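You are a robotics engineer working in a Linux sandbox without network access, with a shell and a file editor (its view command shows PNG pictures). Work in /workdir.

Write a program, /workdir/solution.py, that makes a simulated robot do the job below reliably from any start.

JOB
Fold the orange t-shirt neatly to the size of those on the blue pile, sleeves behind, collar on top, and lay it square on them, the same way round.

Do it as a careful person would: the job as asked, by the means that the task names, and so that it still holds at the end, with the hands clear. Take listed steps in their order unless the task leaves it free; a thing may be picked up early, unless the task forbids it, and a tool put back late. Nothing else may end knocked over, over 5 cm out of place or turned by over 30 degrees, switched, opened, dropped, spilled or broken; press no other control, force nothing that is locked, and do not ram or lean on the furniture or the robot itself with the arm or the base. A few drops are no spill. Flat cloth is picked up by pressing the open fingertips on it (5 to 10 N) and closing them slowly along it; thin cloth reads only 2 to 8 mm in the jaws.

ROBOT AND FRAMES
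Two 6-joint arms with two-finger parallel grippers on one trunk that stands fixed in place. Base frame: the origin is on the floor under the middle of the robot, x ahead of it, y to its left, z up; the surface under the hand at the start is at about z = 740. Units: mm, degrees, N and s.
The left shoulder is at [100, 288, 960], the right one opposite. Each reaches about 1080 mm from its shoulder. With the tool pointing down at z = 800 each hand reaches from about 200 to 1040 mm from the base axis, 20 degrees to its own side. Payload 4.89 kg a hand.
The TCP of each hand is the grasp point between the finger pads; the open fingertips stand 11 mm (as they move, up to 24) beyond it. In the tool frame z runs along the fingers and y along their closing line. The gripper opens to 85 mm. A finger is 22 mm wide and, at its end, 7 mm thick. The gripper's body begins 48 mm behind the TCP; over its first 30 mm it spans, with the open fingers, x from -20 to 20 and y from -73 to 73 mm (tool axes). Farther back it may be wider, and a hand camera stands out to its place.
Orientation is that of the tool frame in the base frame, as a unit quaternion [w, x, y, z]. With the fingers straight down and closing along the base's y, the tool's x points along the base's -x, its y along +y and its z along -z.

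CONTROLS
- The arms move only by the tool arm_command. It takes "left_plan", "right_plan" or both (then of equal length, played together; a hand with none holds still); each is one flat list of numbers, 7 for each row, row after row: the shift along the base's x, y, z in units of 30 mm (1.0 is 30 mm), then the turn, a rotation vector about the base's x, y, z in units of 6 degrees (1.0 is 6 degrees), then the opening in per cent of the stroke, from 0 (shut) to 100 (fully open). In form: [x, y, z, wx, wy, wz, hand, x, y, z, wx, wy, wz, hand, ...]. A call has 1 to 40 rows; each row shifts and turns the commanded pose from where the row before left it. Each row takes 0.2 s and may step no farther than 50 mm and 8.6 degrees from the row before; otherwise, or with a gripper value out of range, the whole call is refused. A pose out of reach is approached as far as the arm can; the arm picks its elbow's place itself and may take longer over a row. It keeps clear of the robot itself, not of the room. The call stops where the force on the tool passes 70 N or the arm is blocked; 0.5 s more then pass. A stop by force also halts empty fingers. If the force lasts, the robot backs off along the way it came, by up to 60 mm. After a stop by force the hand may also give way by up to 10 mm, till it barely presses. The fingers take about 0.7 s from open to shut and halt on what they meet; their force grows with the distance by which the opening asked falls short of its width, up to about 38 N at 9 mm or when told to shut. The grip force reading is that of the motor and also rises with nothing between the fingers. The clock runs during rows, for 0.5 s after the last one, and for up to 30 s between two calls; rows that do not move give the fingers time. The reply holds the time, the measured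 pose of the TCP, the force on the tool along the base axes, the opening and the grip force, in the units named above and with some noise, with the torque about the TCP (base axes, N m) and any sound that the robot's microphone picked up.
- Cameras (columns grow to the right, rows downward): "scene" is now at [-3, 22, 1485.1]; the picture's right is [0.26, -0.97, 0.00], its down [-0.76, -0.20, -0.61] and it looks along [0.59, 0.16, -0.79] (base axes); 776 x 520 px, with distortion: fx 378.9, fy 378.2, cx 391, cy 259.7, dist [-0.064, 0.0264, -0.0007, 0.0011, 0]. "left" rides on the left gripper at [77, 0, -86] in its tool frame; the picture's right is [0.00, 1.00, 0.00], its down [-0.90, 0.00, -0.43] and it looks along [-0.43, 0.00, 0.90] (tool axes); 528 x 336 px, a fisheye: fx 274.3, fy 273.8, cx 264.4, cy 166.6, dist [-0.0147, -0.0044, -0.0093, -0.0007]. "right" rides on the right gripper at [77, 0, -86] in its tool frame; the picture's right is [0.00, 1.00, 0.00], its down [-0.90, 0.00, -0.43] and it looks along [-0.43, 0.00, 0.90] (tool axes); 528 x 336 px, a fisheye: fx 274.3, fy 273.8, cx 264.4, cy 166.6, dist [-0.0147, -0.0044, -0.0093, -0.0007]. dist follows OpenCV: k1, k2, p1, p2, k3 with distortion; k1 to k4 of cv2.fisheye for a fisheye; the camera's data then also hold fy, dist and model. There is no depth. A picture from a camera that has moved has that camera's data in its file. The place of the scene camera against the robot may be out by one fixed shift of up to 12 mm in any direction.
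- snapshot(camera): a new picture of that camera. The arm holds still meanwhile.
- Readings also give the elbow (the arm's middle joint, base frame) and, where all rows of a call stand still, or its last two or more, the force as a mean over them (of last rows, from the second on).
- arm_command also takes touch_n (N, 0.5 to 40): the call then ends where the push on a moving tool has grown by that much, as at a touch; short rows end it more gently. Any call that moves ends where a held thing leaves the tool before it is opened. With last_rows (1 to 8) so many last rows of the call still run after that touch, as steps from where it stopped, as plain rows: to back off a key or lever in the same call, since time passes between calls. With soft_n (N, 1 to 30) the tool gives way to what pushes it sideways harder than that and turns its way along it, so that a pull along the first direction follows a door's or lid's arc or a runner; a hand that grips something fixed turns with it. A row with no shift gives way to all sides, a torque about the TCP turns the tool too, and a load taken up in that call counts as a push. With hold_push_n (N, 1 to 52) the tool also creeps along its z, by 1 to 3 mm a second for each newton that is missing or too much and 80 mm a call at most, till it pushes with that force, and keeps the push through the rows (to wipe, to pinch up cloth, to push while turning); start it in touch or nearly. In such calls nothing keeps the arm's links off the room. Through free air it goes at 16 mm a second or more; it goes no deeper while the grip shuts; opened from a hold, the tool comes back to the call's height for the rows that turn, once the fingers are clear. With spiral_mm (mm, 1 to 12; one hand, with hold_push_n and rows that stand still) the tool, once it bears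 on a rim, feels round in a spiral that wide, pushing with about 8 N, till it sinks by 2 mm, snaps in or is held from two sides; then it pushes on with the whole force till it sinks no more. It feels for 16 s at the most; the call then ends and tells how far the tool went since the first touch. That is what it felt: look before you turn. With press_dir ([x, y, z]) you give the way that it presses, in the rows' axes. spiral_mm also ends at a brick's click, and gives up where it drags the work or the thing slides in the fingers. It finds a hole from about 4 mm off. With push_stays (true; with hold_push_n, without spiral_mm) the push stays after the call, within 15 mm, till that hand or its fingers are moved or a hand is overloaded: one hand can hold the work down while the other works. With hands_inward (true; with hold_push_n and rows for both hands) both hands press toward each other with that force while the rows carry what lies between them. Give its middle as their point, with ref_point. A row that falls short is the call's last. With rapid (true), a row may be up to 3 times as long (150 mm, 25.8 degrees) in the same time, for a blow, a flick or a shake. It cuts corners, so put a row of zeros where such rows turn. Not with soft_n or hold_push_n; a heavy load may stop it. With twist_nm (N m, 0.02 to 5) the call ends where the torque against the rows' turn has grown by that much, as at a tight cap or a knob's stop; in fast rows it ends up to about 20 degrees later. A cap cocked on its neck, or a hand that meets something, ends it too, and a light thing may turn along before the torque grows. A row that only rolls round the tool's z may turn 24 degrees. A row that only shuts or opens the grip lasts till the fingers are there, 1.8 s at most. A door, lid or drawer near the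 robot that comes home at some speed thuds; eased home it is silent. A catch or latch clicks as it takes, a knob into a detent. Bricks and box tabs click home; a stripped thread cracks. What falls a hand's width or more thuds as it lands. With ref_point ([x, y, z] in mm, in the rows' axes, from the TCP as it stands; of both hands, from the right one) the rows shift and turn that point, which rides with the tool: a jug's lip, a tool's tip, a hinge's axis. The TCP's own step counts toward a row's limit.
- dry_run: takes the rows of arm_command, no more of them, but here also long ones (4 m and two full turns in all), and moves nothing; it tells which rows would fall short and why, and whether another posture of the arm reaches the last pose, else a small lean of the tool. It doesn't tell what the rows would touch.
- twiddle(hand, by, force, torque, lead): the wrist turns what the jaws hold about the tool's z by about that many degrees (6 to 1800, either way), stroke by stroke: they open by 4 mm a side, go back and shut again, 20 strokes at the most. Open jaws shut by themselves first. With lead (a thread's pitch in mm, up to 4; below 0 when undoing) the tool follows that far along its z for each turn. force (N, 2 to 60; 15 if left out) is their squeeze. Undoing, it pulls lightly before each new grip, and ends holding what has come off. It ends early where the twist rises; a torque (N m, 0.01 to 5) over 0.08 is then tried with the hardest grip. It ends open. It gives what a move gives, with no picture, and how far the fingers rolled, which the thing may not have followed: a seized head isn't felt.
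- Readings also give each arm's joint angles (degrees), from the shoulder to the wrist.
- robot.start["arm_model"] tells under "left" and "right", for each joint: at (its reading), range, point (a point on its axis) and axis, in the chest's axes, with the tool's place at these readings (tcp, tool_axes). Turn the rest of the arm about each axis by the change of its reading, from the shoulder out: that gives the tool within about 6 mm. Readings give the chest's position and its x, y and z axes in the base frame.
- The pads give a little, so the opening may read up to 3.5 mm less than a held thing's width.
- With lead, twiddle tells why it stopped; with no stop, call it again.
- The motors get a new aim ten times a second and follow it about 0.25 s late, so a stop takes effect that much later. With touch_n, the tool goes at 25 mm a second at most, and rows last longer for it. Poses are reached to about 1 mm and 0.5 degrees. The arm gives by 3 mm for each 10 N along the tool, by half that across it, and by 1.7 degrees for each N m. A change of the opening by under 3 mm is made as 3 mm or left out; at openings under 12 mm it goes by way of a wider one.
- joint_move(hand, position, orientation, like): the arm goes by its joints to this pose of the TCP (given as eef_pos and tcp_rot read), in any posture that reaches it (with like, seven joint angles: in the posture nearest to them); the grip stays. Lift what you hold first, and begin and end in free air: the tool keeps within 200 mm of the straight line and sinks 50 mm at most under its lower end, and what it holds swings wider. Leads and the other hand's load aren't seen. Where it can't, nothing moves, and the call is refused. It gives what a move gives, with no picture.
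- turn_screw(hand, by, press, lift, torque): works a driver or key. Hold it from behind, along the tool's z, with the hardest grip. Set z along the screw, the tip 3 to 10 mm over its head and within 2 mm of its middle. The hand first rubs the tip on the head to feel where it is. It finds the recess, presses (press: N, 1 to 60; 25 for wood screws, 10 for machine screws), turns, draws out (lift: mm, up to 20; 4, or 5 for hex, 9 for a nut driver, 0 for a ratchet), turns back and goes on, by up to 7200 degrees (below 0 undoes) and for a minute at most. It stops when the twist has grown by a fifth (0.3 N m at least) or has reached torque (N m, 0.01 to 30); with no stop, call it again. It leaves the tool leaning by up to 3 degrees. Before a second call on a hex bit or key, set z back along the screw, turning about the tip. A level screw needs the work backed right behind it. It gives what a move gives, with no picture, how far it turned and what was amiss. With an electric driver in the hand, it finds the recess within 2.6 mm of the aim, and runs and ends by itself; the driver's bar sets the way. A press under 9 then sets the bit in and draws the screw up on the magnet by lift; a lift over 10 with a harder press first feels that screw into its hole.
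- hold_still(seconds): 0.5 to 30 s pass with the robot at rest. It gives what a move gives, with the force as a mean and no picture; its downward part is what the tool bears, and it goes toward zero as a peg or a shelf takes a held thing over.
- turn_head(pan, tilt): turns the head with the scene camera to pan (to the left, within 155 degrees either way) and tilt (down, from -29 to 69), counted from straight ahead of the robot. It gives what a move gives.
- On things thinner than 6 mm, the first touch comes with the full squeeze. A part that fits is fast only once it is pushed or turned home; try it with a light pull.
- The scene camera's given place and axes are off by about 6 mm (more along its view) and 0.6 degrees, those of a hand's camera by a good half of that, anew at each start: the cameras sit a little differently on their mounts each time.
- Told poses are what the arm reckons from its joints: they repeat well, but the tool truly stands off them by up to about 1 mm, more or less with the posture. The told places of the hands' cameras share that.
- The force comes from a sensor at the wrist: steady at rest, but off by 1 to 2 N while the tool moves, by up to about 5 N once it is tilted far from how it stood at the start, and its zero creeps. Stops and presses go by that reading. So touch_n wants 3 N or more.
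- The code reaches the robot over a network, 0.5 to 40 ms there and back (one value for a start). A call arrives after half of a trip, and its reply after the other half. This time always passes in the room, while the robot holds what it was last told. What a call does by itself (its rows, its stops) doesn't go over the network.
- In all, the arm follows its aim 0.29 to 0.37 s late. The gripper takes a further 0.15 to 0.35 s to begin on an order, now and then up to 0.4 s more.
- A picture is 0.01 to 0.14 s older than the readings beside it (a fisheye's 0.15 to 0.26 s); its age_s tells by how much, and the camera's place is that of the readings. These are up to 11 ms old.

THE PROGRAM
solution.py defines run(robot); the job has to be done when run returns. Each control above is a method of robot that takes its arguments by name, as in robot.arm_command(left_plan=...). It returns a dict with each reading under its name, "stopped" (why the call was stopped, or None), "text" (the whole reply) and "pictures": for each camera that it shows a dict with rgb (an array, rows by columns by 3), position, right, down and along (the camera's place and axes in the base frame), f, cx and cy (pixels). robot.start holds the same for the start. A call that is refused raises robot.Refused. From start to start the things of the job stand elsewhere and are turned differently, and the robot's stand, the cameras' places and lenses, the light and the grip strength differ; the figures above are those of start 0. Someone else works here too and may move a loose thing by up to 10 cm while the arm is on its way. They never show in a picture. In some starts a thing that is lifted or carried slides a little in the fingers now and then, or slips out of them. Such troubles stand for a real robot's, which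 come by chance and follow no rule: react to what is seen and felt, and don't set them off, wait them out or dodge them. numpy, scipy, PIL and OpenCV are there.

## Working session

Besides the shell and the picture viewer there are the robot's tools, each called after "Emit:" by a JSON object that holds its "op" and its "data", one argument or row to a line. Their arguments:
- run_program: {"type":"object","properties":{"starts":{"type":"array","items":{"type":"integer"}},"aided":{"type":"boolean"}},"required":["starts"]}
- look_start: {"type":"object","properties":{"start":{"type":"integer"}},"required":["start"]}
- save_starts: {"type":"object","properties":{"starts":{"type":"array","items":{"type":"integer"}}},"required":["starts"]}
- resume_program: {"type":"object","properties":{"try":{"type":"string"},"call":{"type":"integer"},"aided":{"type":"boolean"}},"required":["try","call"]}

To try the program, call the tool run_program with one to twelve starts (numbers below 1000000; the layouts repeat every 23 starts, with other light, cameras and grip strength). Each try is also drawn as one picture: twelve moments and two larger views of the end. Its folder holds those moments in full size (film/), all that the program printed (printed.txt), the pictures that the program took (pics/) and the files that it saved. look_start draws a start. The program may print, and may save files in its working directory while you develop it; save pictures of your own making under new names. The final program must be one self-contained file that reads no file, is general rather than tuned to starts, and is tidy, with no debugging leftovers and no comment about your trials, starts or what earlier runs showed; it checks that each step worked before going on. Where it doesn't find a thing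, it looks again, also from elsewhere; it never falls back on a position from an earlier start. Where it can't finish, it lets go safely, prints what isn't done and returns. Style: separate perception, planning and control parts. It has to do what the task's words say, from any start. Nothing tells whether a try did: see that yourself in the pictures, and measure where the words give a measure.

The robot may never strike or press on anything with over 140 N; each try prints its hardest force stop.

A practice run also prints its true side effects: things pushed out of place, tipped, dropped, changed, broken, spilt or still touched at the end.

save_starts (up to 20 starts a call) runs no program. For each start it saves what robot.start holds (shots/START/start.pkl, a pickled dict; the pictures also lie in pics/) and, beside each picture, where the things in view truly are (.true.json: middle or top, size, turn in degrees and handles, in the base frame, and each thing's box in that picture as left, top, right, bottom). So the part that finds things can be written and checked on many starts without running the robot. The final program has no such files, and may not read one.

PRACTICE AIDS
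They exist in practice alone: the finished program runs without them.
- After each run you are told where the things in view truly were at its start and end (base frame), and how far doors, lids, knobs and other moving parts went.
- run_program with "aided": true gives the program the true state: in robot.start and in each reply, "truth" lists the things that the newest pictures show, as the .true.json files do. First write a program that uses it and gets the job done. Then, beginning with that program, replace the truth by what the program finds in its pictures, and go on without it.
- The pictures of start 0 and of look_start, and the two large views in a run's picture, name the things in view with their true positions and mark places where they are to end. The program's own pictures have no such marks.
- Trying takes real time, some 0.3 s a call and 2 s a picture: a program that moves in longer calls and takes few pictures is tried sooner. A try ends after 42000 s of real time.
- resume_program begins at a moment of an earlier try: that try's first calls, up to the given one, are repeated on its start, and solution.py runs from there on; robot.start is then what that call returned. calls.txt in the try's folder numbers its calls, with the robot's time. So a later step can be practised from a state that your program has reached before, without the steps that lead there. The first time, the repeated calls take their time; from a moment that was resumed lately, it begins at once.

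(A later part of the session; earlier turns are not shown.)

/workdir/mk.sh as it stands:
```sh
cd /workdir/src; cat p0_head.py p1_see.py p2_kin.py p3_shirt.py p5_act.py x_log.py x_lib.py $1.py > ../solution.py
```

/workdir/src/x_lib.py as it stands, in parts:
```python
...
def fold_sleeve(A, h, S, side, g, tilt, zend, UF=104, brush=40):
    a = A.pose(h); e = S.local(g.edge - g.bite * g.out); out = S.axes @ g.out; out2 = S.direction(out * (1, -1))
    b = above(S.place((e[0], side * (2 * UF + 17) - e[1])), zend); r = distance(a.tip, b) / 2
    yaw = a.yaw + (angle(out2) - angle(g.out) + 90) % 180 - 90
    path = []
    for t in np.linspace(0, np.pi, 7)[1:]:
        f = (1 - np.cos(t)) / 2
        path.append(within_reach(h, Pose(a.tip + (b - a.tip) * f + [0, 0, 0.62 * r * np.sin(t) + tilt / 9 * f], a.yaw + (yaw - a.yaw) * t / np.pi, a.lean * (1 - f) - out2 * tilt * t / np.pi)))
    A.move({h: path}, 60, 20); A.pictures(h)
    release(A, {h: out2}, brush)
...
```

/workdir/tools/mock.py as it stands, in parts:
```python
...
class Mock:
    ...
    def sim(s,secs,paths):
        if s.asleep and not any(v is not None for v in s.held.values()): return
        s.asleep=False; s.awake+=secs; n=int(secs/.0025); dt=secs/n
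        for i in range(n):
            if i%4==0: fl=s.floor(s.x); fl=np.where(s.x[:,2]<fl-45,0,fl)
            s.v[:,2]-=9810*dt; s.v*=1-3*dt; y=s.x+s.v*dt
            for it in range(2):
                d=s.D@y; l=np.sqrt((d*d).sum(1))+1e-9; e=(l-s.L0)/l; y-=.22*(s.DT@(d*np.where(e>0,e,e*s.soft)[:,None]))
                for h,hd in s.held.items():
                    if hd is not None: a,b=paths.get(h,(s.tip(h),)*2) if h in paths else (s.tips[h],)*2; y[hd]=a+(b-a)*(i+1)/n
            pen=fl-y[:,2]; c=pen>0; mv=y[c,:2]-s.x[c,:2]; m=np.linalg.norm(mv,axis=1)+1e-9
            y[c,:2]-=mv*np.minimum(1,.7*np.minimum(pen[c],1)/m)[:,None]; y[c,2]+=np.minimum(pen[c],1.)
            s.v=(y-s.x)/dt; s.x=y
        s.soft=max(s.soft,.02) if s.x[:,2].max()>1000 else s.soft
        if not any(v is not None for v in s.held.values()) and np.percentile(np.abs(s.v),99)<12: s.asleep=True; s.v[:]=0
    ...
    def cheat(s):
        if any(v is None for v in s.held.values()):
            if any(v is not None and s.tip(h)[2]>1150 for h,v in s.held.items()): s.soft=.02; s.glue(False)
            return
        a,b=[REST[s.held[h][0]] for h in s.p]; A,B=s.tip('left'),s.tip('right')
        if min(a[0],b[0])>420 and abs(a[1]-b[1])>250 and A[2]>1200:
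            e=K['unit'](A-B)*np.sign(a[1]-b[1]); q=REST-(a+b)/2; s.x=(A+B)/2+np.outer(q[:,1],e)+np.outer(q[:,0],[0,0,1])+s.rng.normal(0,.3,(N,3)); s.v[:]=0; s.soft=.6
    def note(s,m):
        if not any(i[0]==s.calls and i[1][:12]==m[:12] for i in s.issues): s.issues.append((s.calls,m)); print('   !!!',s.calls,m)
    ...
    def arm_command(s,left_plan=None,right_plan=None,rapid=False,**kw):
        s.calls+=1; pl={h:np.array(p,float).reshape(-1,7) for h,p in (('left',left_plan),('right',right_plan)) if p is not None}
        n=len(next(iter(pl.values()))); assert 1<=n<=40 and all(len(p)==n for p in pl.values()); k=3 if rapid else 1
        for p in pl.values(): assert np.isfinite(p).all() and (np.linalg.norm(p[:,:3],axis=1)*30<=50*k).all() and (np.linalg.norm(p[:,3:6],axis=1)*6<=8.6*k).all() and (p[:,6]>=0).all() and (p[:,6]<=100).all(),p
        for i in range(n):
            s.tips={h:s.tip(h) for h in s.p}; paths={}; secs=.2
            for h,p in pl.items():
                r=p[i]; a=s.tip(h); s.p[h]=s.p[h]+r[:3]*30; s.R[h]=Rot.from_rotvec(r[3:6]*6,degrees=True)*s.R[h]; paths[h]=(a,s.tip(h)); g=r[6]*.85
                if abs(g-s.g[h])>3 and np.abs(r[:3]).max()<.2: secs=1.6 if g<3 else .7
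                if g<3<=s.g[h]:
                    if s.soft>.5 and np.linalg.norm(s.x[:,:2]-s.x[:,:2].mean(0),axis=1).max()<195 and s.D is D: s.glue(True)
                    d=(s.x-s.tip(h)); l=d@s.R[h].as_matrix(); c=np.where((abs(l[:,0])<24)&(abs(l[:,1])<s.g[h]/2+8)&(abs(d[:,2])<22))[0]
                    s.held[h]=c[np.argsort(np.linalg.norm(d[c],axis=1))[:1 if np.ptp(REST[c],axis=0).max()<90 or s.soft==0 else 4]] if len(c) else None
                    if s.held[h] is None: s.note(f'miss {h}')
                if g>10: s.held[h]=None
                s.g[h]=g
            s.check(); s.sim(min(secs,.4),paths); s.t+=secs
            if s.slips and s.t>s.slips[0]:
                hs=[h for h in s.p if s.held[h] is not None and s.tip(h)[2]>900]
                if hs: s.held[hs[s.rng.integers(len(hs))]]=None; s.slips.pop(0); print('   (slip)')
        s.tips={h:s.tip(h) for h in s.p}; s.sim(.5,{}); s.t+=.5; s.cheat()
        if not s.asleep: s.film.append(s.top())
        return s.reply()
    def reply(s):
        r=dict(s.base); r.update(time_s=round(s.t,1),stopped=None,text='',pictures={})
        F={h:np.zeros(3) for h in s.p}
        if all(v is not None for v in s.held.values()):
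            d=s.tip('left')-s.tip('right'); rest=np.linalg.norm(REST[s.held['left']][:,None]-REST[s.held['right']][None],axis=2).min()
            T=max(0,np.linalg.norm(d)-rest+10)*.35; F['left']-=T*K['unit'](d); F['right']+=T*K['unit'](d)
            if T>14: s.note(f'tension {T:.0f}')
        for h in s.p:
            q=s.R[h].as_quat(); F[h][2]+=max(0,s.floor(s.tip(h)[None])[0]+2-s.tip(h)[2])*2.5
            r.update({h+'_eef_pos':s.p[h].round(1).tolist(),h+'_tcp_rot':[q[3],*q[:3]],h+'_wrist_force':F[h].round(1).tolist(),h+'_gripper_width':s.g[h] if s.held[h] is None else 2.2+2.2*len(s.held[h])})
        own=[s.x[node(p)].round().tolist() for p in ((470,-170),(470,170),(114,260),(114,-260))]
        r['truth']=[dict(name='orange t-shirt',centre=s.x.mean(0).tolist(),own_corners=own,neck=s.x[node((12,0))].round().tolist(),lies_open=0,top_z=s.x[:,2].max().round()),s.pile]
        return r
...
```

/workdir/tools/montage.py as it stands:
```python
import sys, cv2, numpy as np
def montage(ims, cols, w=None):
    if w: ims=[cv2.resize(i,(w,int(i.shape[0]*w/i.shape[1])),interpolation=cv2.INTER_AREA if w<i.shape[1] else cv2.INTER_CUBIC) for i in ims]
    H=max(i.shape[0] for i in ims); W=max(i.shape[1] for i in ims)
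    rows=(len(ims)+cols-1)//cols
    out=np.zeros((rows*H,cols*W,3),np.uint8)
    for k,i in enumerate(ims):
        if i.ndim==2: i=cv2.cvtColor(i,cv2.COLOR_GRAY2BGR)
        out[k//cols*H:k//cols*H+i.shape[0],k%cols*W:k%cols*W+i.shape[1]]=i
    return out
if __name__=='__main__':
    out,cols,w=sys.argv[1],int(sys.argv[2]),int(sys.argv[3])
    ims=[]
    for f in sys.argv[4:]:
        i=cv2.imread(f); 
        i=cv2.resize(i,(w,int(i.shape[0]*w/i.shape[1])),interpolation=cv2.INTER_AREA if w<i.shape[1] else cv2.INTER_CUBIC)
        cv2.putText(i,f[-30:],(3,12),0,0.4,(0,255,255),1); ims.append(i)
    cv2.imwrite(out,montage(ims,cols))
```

View /workdir/view/o.png

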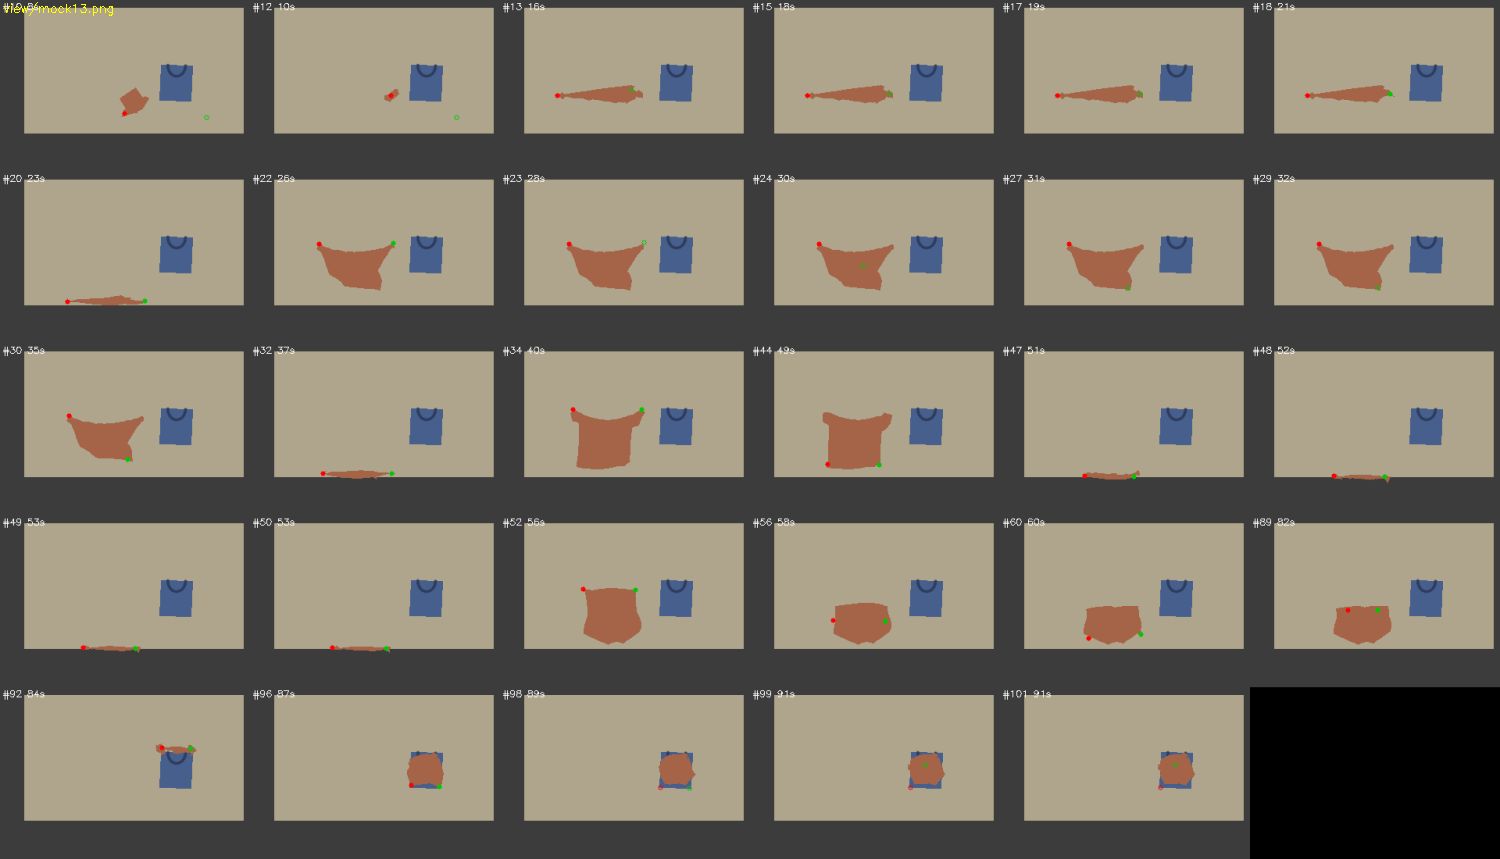

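```bash
cd /workdir && python3 - <<'E'
p='tools/mock.py'; s=open(p).read()
s=s.replace("s.v[:]=0; s.soft=.6\n","s.v[:]=0; s.soft=.3; s.sheet=(e,q[:,1]+(A+B)/2@e)\n")
s=s.replace("        if any(v is None for v in s.held.values()):\n","        if any(v is None for v in s.held.values()):\n            s.sheet=False\n")
s=s.replace("            pen=fl-y[:,2];","            if s.sheet: y+=np.outer((s.sheet[1]-y@s.sheet[0])*.05,s.sheet[0])\n            pen=fl-y[:,2];")
s=s.replace("s.soft>.5 and","s.soft>.25 and").replace("if T>14: s.note","if T>30: s.note")
open(p,'w').write(s)
p='src/x_lib.py'; s=open(p).read()
s=s.replace("a.lean * (1 - f) - out2 * tilt * t / np.pi)))","a.lean * (1 - f) - out2 * tilt * t / np.pi), None, 770))")
open(p,'w').write(s)
E
sh mk.sh e4; python3 tools/mock.py 5 2>&1 | tail -42 | cut -c1-130; python3 tools/mock.py 13 2>&1 | grep -E "!!!|END|skirt|shoulders|half|package|diag|held"; python3 tools/montage.py view/o.png 1 1500 view/mock5.png
```

```text
   held 278 T 6.9
     truth [[350,30,1250],[350,370,1250],[349,460,894],[350,-60,894]] neck [350.0, 200.0, 792.0] top 1250.0
#49 run t56.2 W4  | [725,339,940] F[0.0,-1.7,-0.0] w4.4 | [725,61,940] F[-0.0,1.7,0.0] w4.4
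     truth [[726,33,932],[726,367,932],[445,458,742],[445,-58,742]] neck [399.0, 200.0, 742.0] top 940.0
#53 run t58.1 W4  | [525,339,855] F[0.0,-1.7,-0.0] w4.4 | [525,61,855] F[-0.0,1.7,0.0] w4.4
     truth [[522,33,850],[521,367,850],[445,458,742],[445,-58,742]] neck [399.0, 200.0, 742.0] top 855.0
shoulders [384.03043279 202.36261541] -1.7460581798325592 0.5643858909606934
#57 run t59.4 W4  | [438,340,754] F[-0.1,-1.7,-0.0] w4.4 | [430,62,754] F[0.1,1.7,0.0] w4.4
#58 release t61.4 W4  | [426,340,864] F[0.0,0.0,0.0] w24.0 | [418,62,864] F[0.0,0.0,0.0] w24.0
#59 look t63.1 W4  | [539,334,1070] F[0.0,0.0,0.0] w85.0 | [539,64,1070] F[0.0,0.0,0.0] w85.0
     truth [[434,30,742],[437,370,742],[445,458,742],[445,-58,742]] neck [399.0, 200.0, 742.0] top 762.0
half [386.46633662 223.99967364] -6.133241868442925 0.45121869444847107
#63 pinch t64.4 W5  | [562,437,825] F[0.0,0.0,0.0] w30.999999999999996 | [512,-21,825] F[0.0,0.0,0.0] w30.999999999999996
     refine [567. 444.] [0. 0.]
     refine [516. -29.] [-3.  6.]
#66 pinch t65.5 W5  | [562,437,742] F[0.0,0.0,5.0] w30.999999999999996 | [510,-15,742] F[0.0,0.0,5.0] w30.999999999999996
     press {'left': np.float64(5.0), 'right': np.float64(5.0)}
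   !!! 67 miss left
#67 pinch t67.6 W5  | [562,437,741] F[0.0,0.0,6.5] w0.0 | [510,-15,741] F[0.0,0.0,6.5] w4.4
#70 fold_sleeve t69.3 W5  | [531,217,756] F[0.0,0.0,0.0] w0.0 | [510,-15,741] F[0.0,0.0,6.5] w4.4
#72 release t71.5 W5  | [550,168,866] F[0.0,0.0,0.0] w24.0 | [510,-15,741] F[0.0,0.0,6.5] w4.4
#73 run t73.0 W5  | [570,480,1070] F[0.0,0.0,0.0] w85.0 | [510,-15,741] F[0.0,0.0,6.5] w4.4
#75 fold_sleeve t74.7 W5  | [570,480,1070] F[0.0,0.0,0.0] w85.0 | [525,195,764] F[0.0,0.0,0.0] w4.4
#77 release t77.1 W5  | [570,480,1070] F[0.0,0.0,0.0] w85.0 | [554,238,874] F[0.0,0.0,0.0] w24.0
#78 look t78.4 W5  | [541,346,1020] F[0.0,0.0,0.0] w85.0 | [541,76,1020] F[0.0,0.0,0.0] w85.0
     truth [[434,30,742],[437,370,742],[442,450,742],[537,150,742]] neck [399.0, 200.0, 742.0] top 767.0
package [  18.52071112 -171.06779699] [233.86335663 209.03471837]
#82 pinch t80.1 W6  | [624,281,825] F[0.0,0.0,0.0] w44.0 | [606,118,825] F[0.0,0.0,0.0] w44.0
     refine [632. 280.] [-15.   2.]
     refine [614. 117.] [0. 0.]
#85 pinch t81.2 W6  | [609,282,747] F[0.0,0.0,0.0] w44.0 | [606,118,747] F[0.0,0.0,0.0] w44.0
     press {'left': np.float64(0.0), 'right': np.float64(0.0)}
#86 pinch t83.3 W6  | [609,282,745] F[0.0,0.0,0.0] w4.4 | [606,118,745] F[0.0,0.0,0.0] w4.4
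#89 hang t85.6 W6  | [718,-189,1049] F[0.0,0.0,0.0] w4.4 | [675,-348,1049] F[0.0,0.0,0.0] w4.4
   held 165 T 0.0
     truth [[706,-380,843],[750,-176,842],[715,-174,800],[671,-331,802]] neck [669.0, -253.0, 783.0] top 1049.0
#93 carry t88.3 W6  | [494,-129,801] F[0.0,0.0,0.0] w4.4 | [451,-288,801] F[0.0,0.0,0.0] w4.4
     truth [[585,-332,783],[672,-140,742],[654,-183,783],[608,-326,783]] neck [632.0, -250.0, 783.0] top 826.0
#95 release t90.5 W6  | [453,-119,911] F[0.0,0.0,0.0] w24.0 | [410,-278,911] F[0.0,0.0,0.0] w24.0
#96 look t92.2 W6  | [453,-119,911] F[0.0,0.0,0.0] w24.0 | [597,-233,1040] F[0.0,0.0,0.0] w85.0
     truth [[585,-332,783],[672,-142,742],[653,-184,783],[608,-326,783]] neck [632.0, -250.0, 783.0] top 825.0
END 5 t92 awake57 pics51 along -111.0 93.0 across -139.0 121.0 neck [-72.  -2.] issues 1
   held 471 T 17.0
diag [554.77931716 241.43426658] -36.38522814154503 0.868081271648407
   held 440 T 1.6
skirt [925.05492965 141.85383676] 181.09334704613653 0.7344880104064941
   held 337 T 3.7
shoulders [432.80071634  61.71077409] 4.31916819545292 0.6248883605003357
half [432.73851175  58.4716902 ] 5.224110255897833 0.41191717982292175
   !!! 70 miss left
   !!! 70 miss right
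package [  12.8170427  -157.30796033] [233.24532762 177.43586731]
   held 183 T 0.0
END 13 t91 awake52 pics51 along -113.0 91.0 across -117.0 119.0 neck [-41.   6.] issues 2
```

View /workdir/view/o.png

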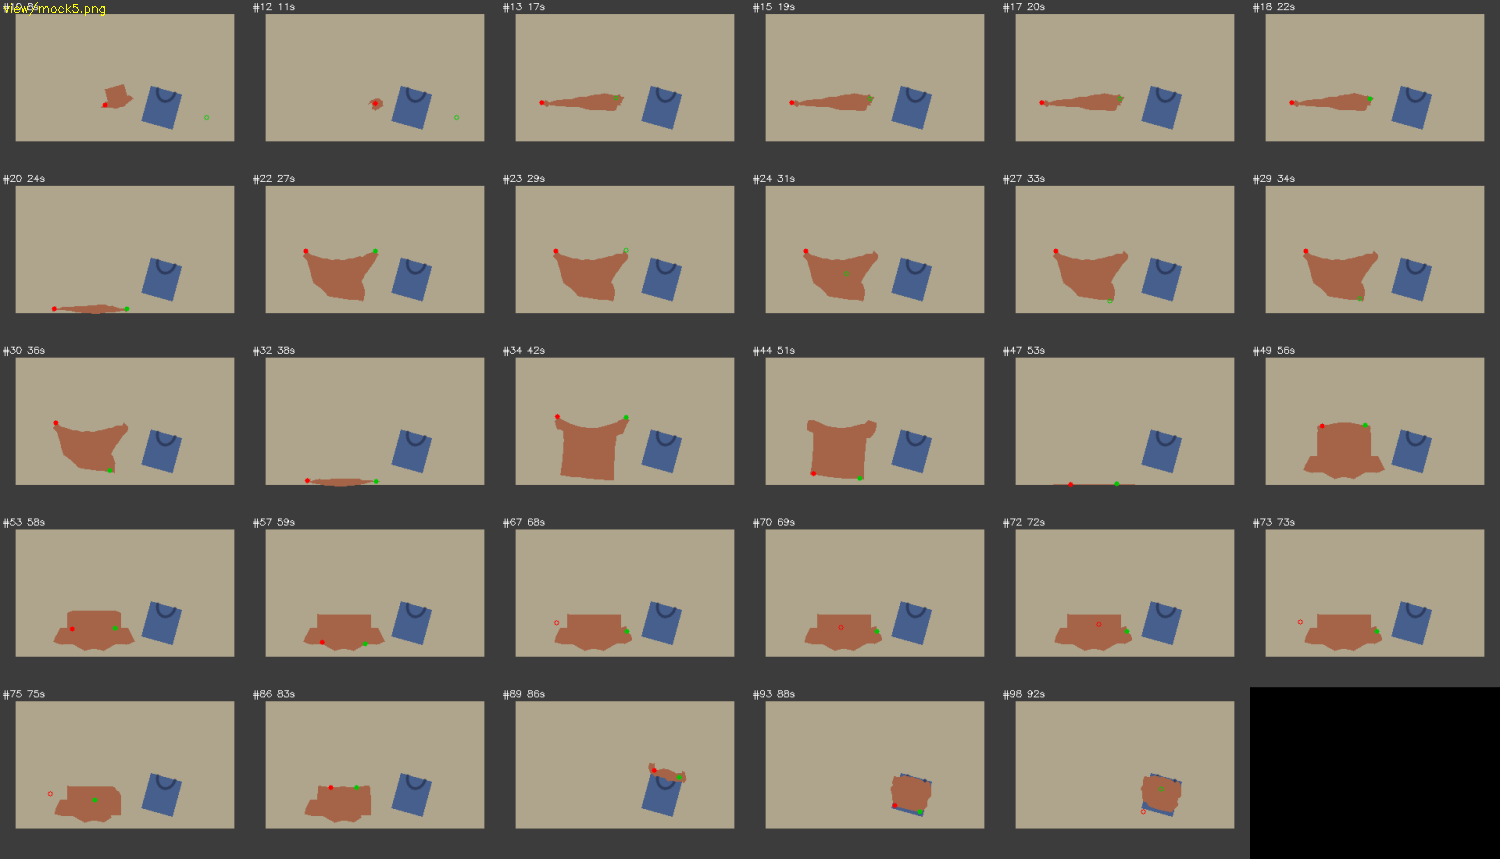

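```bash
cd /workdir && ls && cat mk.sh && wc -l src/*.py tools/*.py && cat src/p0_head.py src/p1_see.py src/p2_kin.py src/p3_shirt.py src/p5_act.py
```

```text
mk.sh
pics
runs
shots
solution.py
src
start0
tools
view
cd /workdir/src; cat p0_head.py p1_see.py p2_kin.py p3_shirt.py p5_act.py x_log.py x_lib.py $1.py > ../solution.py
   13 src/e1.py
   88 src/e2.py
   49 src/e3.py
   77 src/e3lib.py
   63 src/e4.py
  115 src/exp_base.py
   57 src/p0_head.py
  139 src/p1_see.py
   77 src/p2_kin.py
   17 src/p3_shirt.py
   72 src/p5_act.py
   96 src/x_lib.py
   23 src/x_log.py
   26 tools/geo.py
   11 tools/looks.py
  175 tools/mock.py
   31 tools/mock0.py
   18 tools/montage.py
   32 tools/rec.py
 1179 total
import time

import cv2
import numpy as np
from scipy.spatial.transform import Rotation

HANDS = ("left", "right")
SIDE = {"left": 1, "right": -1}
OTHER = {"left": "right", "right": "left"}
TABLE_Z = 740.0
TIP = 23.0  # from the TCP to the ends of the nearly shut fingers


def unit(v):
    v = np.asarray(v, float)
    return v / max(np.linalg.norm(v), 1e-9)


def heading(degrees):
    return np.array([np.cos(np.radians(degrees)), np.sin(np.radians(degrees))])


def angle(v):
    return float(np.degrees(np.arctan2(v[1], v[0])))


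def wrap(degrees):
    return (degrees + 180) % 360 - 180


def distance(a, b):
    return float(np.linalg.norm(np.asarray(a)[:2] - np.asarray(b)[:2]))


def above(xy, height):
    return np.array([xy[0], xy[1], TABLE_Z + height], float)


class Frame:
    """A place and a direction in the table's plane; local points are (along, to the left)."""

    def __init__(self, origin, turn):
        self.origin, self.turn = np.array(origin[:2], float), float(turn)
        self.axes = np.array([heading(turn), heading(turn + 90)])

    def place(self, local):
        return self.origin + np.asarray(local, float) @ self.axes

    def direction(self, local):
        return np.asarray(local, float) @ self.axes

    def local(self, point):
        return (np.asarray(point, float)[..., :2] - self.origin) @ self.axes.T

    def moved(self, along=0.0, left=0.0, turn=0.0):
        return Frame(self.place((along, left)), self.turn + turn)


def project(camera, points):
    """Pixels of points in the base frame, and their distances from the lens."""
    d = np.asarray(points, float) - camera["position"]
    x, y, z = d @ camera["right"], d @ camera["down"], d @ camera["along"]
    k = camera["dist"]
    if camera["model"] == "fisheye":
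        r = np.maximum(np.hypot(x, y), 1e-9)
        t = np.arctan2(r, z)
        bent = t * np.polyval([k[3], k[2], k[1], k[0], 1], t * t)
        u, v, seen = x * bent / r, y * bent / r, t < 1.02
    else:
        a, b = x / np.maximum(z, 1e-6), y / np.maximum(z, 1e-6)
        r2 = np.minimum(a * a + b * b, 9)
        gain = np.polyval([k[4], k[1], k[0], 1], r2)
        u = a * gain + 2 * k[2] * a * b + k[3] * (r2 + 2 * a * a)
        v = b * gain + k[2] * (r2 + 2 * b * b) + 2 * k[3] * a * b
        seen = r2 < 3
    pixels = np.stack([u * camera["f"] + camera["cx"], v * camera["fy"] + camera["cy"]], -1)
    pixels[~seen] = -1000
    return pixels.astype(np.float32), np.linalg.norm(d, axis=-1)


def hidden(camera, points):
    """Which points lie behind a part of the robot (camera["bodies"]: rods with radii)."""
    rays = points - camera["position"]
    rays /= np.linalg.norm(rays, axis=-1, keepdims=True)
    covered = np.zeros(points.shape[:-1], bool)
    for a, b, radius in camera["bodies"]:
        steps = int(np.linalg.norm(b - a) / (0.6 * radius)) + 2
        for ball in np.linspace(a, b, steps) - camera["position"]:
            if ball @ ball > (1.1 * radius) ** 2:
                covered |= rays @ ball > np.sqrt(ball @ ball - radius ** 2)
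    return covered


def orange(rgb, white):
    """Per pixel: +1 for orange cloth, -1 for anything else, and how far that can be trusted."""
    r, g, _ = np.moveaxis(rgb / white * 255, -1, 0)
    needed = np.interp(r, [0, 215, 245], [3, 44, 22])
    vote = np.clip((r - g - needed) / (0.4 * needed + 2), -1, 1)
    trust = np.interp(g, [225, 245], [1, 0.02]) * np.interp(r, [12, 30], [0.05, 1])
    return vote, trust


def white_level(rgb):
    """The colour at which this camera saturates."""
    pixels = rgb.reshape(-1, 3)[::5].astype(np.float32)
    bright = pixels[pixels.sum(1) >= np.percentile(pixels.sum(1), 98)].mean(0)
    return bright if bright.min() > 205 else np.full(3, max(bright.max(), 235), np.float32)


class TopView:
    """What several pictures show of a level plane, as a map from +1 (yes) over 0 (not seen) to -1 (no)."""

    def __init__(self, pictures, bounds, judge=orange, height=2.0, cell=2.0):
        self.corner, self.cell = np.array([bounds[0], bounds[2]], float), cell
        x, y = np.meshgrid(np.arange(bounds[0], bounds[1], cell), np.arange(bounds[2], bounds[3], cell), indexing="ij")
        self.xy = np.stack([x, y], -1)
        points = np.stack([x, y, np.full_like(x, TABLE_Z + height)], -1)
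        self.layers = [self._layer(camera, points, judge) for camera in pictures]
        total = sum(weight for _, _, weight in self.layers)
        self.map = (sum(vote * weight for _, vote, weight in self.layers) / (total + 0.02)).astype(np.float32)

    @staticmethod
    def _layer(camera, points, judge):
        pixels, reach = project(camera, points)
        smooth = cv2.GaussianBlur(camera["rgb"].astype(np.float32), (0, 0), 0.7)
        colours = cv2.remap(smooth, pixels, None, cv2.INTER_LINEAR)
        rows, columns = smooth.shape[:2]
        inside = (pixels > 2).all(-1) & (pixels[..., 0] < columns - 3) & (pixels[..., 1] < rows - 3)
        covered = cv2.resize(hidden(camera, points[::3, ::3]).astype(np.float32), inside.shape[::-1]) > 0.01
        vote, trust = judge(colours, white_level(camera["rgb"]))
        return colours, vote, trust * (inside & ~covered) * (550 / reach) ** 6

    def at(self, points):
        cells = ((np.asarray(points) - self.corner) / self.cell).astype(np.float32)
        flat = cells.reshape(-1, 2)[:, ::-1]
        flat = np.resize(flat, (len(flat) // 1000 + 1, 1000, 2))
        values = cv2.remap(self.map, flat, None, cv2.INTER_LINEAR)
        return values.ravel()[:cells.size // 2].reshape(cells.shape[:-1])

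    def blob(self, near=None):
        """The points of the largest patch, or of a large one nearest to a place."""
        mask = cv2.morphologyEx((self.map > 0.1).astype(np.uint8), cv2.MORPH_OPEN, np.ones((3, 3), np.uint8))
        joined = cv2.morphologyEx(mask, cv2.MORPH_CLOSE, np.ones((9, 9), np.uint8))
        count, labels, stats, _ = cv2.connectedComponentsWithStats(joined)
        if count < 2:
            return np.zeros((0, 2))
        areas = stats[1:, cv2.CC_STAT_AREA]
        patches = [self.xy[labels == i + 1] for i in np.argsort(-areas) if areas[i] > 0.2 * areas.max()]
        if near is None:
            return patches[0]
        return min(patches, key=lambda patch: np.linalg.norm(patch - near, axis=1).min())

    def edges(self, points, normals, span):
        """How far along each normal the map steps from yes to no, and how clearly (0 to 1)."""
        offsets = np.arange(-span - 6, span + 7.0)
        profile = self.at(points[:, None] + normals[:, None] * offsets[:, None])
        kernel = np.array([[1] * 6 + [0] + [-1] * 6], np.float32) / 12
        step = cv2.filter2D(profile, -1, kernel)[:, 6:-6]
        best = np.argmax(step - 0.1 * np.abs(offsets[6:-6]) / span, axis=1)
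        return offsets[6:-6][best], step[np.arange(len(best)), best]


def outline(*lines, spacing=8.0):
    """Points and outward normals along lines that have the cloth on their left."""
    points, normals = [], []
    for line in lines:
        for a, b in zip(np.array(line[:-1], float), np.array(line[1:], float)):
            count = max(1, round(distance(a, b) / spacing))
            points += [a + (b - a) * (i + 0.5) / count for i in range(count)]
            normals += [unit([b[1] - a[1], a[0] - b[0]])] * count
    return np.array(points), np.array(normals)


def fit_outline(view, shape, guess, shift=60.0, turn=15.0):
    """The frame near a guess in which an outline matches the view, and how well (1 at best)."""
    points, normals = shape
    middle = points.mean(0)
    steps = np.arange(-shift, shift + 1, 7.0)
    shifts = np.stack(np.meshgrid(steps, steps), -1).reshape(-1, 1, 2)
    best = -np.inf
    for extra in np.arange(-turn, turn + 0.1, 2.5):
        frame = Frame(guess.place(middle), guess.turn + extra).moved(*-middle)
        p, n = frame.place(points[::2]), frame.direction(normals[::2])
        score = (view.at(p - 8 * n + shifts) - view.at(p + 8 * n + shifts)).mean(1)
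        score -= 0.1 * np.linalg.norm(shifts[:, 0], axis=1) / 100
        if score.max() > best:
            best, found = score.max(), Frame(frame.origin + shifts[score.argmax(), 0], frame.turn)
    arms = points - middle
    slopes = np.column_stack([normals, (arms[:, 0] * normals[:, 1] - arms[:, 1] * normals[:, 0]) / 100])
    for span in (14, 12, 10, 10):
        offsets, clear = view.edges(found.place(points), found.direction(normals), span)
        weights = np.clip(clear - 0.4, 0, 1) / (1 + (offsets / (0.4 * span)) ** 2)
        along, left, twist = np.linalg.solve(slopes.T * weights @ slopes + 0.3 * np.eye(3), slopes.T * weights @ offsets)
        found = found.moved(*(middle + (along, left)), np.degrees(twist / 100)).moved(*-middle)
    return found, float(np.clip(clear, 0, 1).mean())


def shoulder(hand):
    return np.array([60.0, 420.0 * SIDE[hand], 960.0])


def tool_down(yaw=0.0, lean=(0.0, 0.0)):
    """Fingers down. At yaw 0 they close along y, the camera toward the robot; they point along lean (degrees)."""
    return (Rotation.from_rotvec([lean[1], -lean[0], 0], degrees=True)
            * Rotation.from_euler("z", yaw, degrees=True) * Rotation.from_quat([0, 1, 0, 0]))


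class Posture:
    """Where an arm's links stand, elbow up, with its fingertips at tip."""

    def __init__(self, hand, tip, rotation):
        self.tip, self.axes = np.asarray(tip, float), rotation.as_matrix()
        base, forward = shoulder(hand), self.axes[:, 2]
        self.wrist = self.tip - (242 + TIP) * forward
        reach = self.wrist - base
        swing = angle(reach) + SIDE[hand] * np.degrees(np.arcsin(min(134 / np.hypot(*reach[:2]), 1)))
        out, across = np.append(heading(swing), 0), np.append(heading(swing + 90), 0)
        link = np.cross(forward, across)
        self.bend = np.linalg.norm(link)
        link /= max(self.bend, 1e-6)
        self.roll = np.degrees(np.arctan2(-link @ self.axes[:, 1], -link @ self.axes[:, 0]))
        self.knuckle = self.wrist - 100 * link
        ahead, up = (self.knuckle - base) @ out, self.knuckle[2] - base[2]
        self.stretch = np.hypot(ahead, up)
        rise = np.arctan2(up, ahead) + np.arccos(np.clip(
            (425 ** 2 + self.stretch ** 2 - 392 ** 2) / (850 * self.stretch), -1, 1))
        self.elbow = base + 425 * (np.cos(rise) * out + [0, 0, np.sin(rise)])
        self.forearm_end = base + ahead * out + [0, 0, up]
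        self.base, self.inward = base, -SIDE[hand] * across

    def rods(self, width=30.0):
        """The arm and its gripper as rods (end, end, radius)."""
        def tool(x, y, z):
            return self.tip + self.axes @ [x, y, z - TIP]
        rods = [(self.base + 138 * self.inward, self.elbow + 138 * self.inward, 70), (self.elbow + 138 * self.inward, self.elbow, 75),
                (self.elbow, self.forearm_end, 52), (self.forearm_end, self.knuckle, 55), (self.knuckle, self.wrist, 55),
                (self.wrist, tool(0, 0, -140), 50), (tool(0, 0, -140), tool(0, 0, -75), 40), (tool(60, 0, -105), tool(85, 0, -100), 30)]
        for side in (1, -1):
            pad = side * (width / 2 + 5)
            rods += [(tool(0, pad, TIP - 10 - width / 8), tool(0, pad, -20), 14), (tool(0, pad + 8 * side, -25), tool(0, 55 * side, -65), 22)]
        return rods


class Pose:
    """Fingertips' place, yaw and lean of the tool, and the opening in mm (None: as it is)."""

    def __init__(self, tip, yaw, lean=(0.0, 0.0), opening=None):
        self.tip, self.yaw, self.lean, self.opening = np.array(tip, float), float(yaw), np.array(lean, float), opening

    def rotation(self):
        return tool_down(self.yaw, self.lean)

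    def but(self, shift=(0, 0, 0), **changes):
        return Pose(**{**vars(self), "tip": self.tip + shift, **changes})


def bearing(hand, xy):
    """The yaw at which the wrist is in the middle of its range there."""
    return angle(np.asarray(xy)[:2] - shoulder(hand)[:2]) + 12 * SIDE[hand]


def within_reach(hand, pose, along=None, stretch=790):
    """The pose, leant outward (or only along a given line) as far as the arm needs to get there."""
    outward = heading(bearing(hand, pose.tip))
    way, most = (outward, 100) if along is None else (along * np.sign(along @ outward + 1e-9), 50)
    for more in range(0, most, 3):
        leant = pose.but(lean=pose.lean + more * way)
        if Posture(hand, leant.tip, leant.rotation()).stretch < stretch:
            break
    while Posture(hand, leant.tip, leant.rotation()).stretch < 250 and leant.lean @ outward > 3:
        leant = leant.but(lean=leant.lean - 3 * outward)
    return leant


# The t-shirt laid flat, in a frame between its neck points that points toward the hem.
LENGTH = 470.0
NECK, SLEEVE_TIP, SLEEVE_END, ARMPIT, HEM = np.array([(0, 58), (114, 260), (197, 216), (195, 171), (LENGTH, 170)], float)


def mirror(point, side=-1):
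    return np.asarray(point, float) * (1, side)


def both_sides(*line):
    return [line, [mirror(point) for point in reversed(line)]]


SHOULDERS = outline(*both_sides(ARMPIT + (35, 0), ARMPIT, SLEEVE_END, SLEEVE_TIP, NECK, (10, 25), (12, 0)))
SKIRT = outline(*both_sides((LENGTH, 0), HEM, HEM - (170, 0)))


class Arms:
    """Moves both hands through poses and takes pictures."""

    def __init__(self, robot):
        self.robot, self.reading = robot, robot.start
        self.opening = {hand: self.width(hand) if self.width(hand) > 15 else 0.0 for hand in HANDS}

    def width(self, hand):
        return self.reading[hand + "_gripper_width"]

    def force(self, hand):
        return np.array(self.reading[hand + "_wrist_force"], float)

    def pose(self, hand):
        w, x, y, z = self.reading[hand + "_tcp_rot"]
        rotation = Rotation.from_quat([x, y, z, w])
        forward = rotation.apply([0, 0, 1])
        tip = np.array(self.reading[hand + "_eef_pos"], float) + TIP * forward
        lean = unit(forward[:2]) * np.degrees(np.arccos(np.clip(-forward[2], -1, 1)))
        yaw = (tool_down(0, lean).inv() * rotation).as_rotvec(degrees=True)[2]
        middle = bearing(hand, tip)
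        return Pose(tip, middle + wrap(-yaw - middle), lean)

    def move(self, paths, step=48.0, turn=8.0, settle=0):
        """Takes the hands through lists of poses, side by side; step and turn are the most for one row."""
        paths = {hand: path if isinstance(path, list) else [path] for hand, path in paths.items()}
        now = {hand: self.pose(hand) for hand in paths}
        rows = {hand: [] for hand in paths}
        for k in range(max(map(len, paths.values()))):
            goal = {hand: path[k] if k < len(path) and path[k] else now[hand] for hand, path in paths.items()}
            count = max(self._rows_needed(now[hand], goal[hand], step, turn) for hand in paths)
            for hand in paths:
                if goal[hand].opening is not None:
                    self.opening[hand] = goal[hand].opening
                rows[hand] += self._rows(now[hand], goal[hand], count, self.opening[hand])
            now = goal
        for hand in paths:
            rows[hand] += [[0.0] * 6 + rows[hand][-1][6:]] * settle
        for first in range(0, len(rows[hand]), 40):
            plans = {h + "_plan": np.ravel(rows[h][first:first + 40]).tolist() for h in rows}
            self.take(self.robot.arm_command(rapid=step > 48 or turn > 8, **plans))
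            if self.reading["stopped"]:
                break

    def take(self, reading):
        self.reading = reading

    @staticmethod
    def _rows_needed(a, b, step, turn):
        tilt = np.linalg.norm(b.lean - a.lean)
        way = np.linalg.norm(b.tip - a.tip) + TIP * np.radians(tilt)
        return int(max(1, np.ceil(way / step), np.ceil((abs(b.yaw - a.yaw) * (1 + tilt / 400) + tilt) / turn)))

    @staticmethod
    def _rows(a, b, count, opening):
        parts = np.linspace(0, 1, count + 1)
        turns = [tool_down(a.yaw + t * (b.yaw - a.yaw), a.lean + t * (b.lean - a.lean)) for t in parts]
        places = [a.tip + t * (b.tip - a.tip) - TIP * turn.apply([0, 0, 1]) for t, turn in zip(parts, turns)]
        return [[*((places[i + 1] - places[i]) / 30), *((turns[i + 1] * turns[i].inv()).as_rotvec(degrees=True) / 6),
                 min(100.0, opening / 0.85)] for i in range(count)]

    def pictures(self, *cameras):
        bodies = []
        for hand in HANDS:
            pose = self.pose(hand)
            bodies += Posture(hand, pose.tip, pose.rotation()).rods(self.width(hand))
        return [dict(self.snapshot(name), bodies=bodies, name=name) for name in cameras]

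    def snapshot(self, name):
        return self.robot.snapshot(camera=name)["pictures"][name]
```

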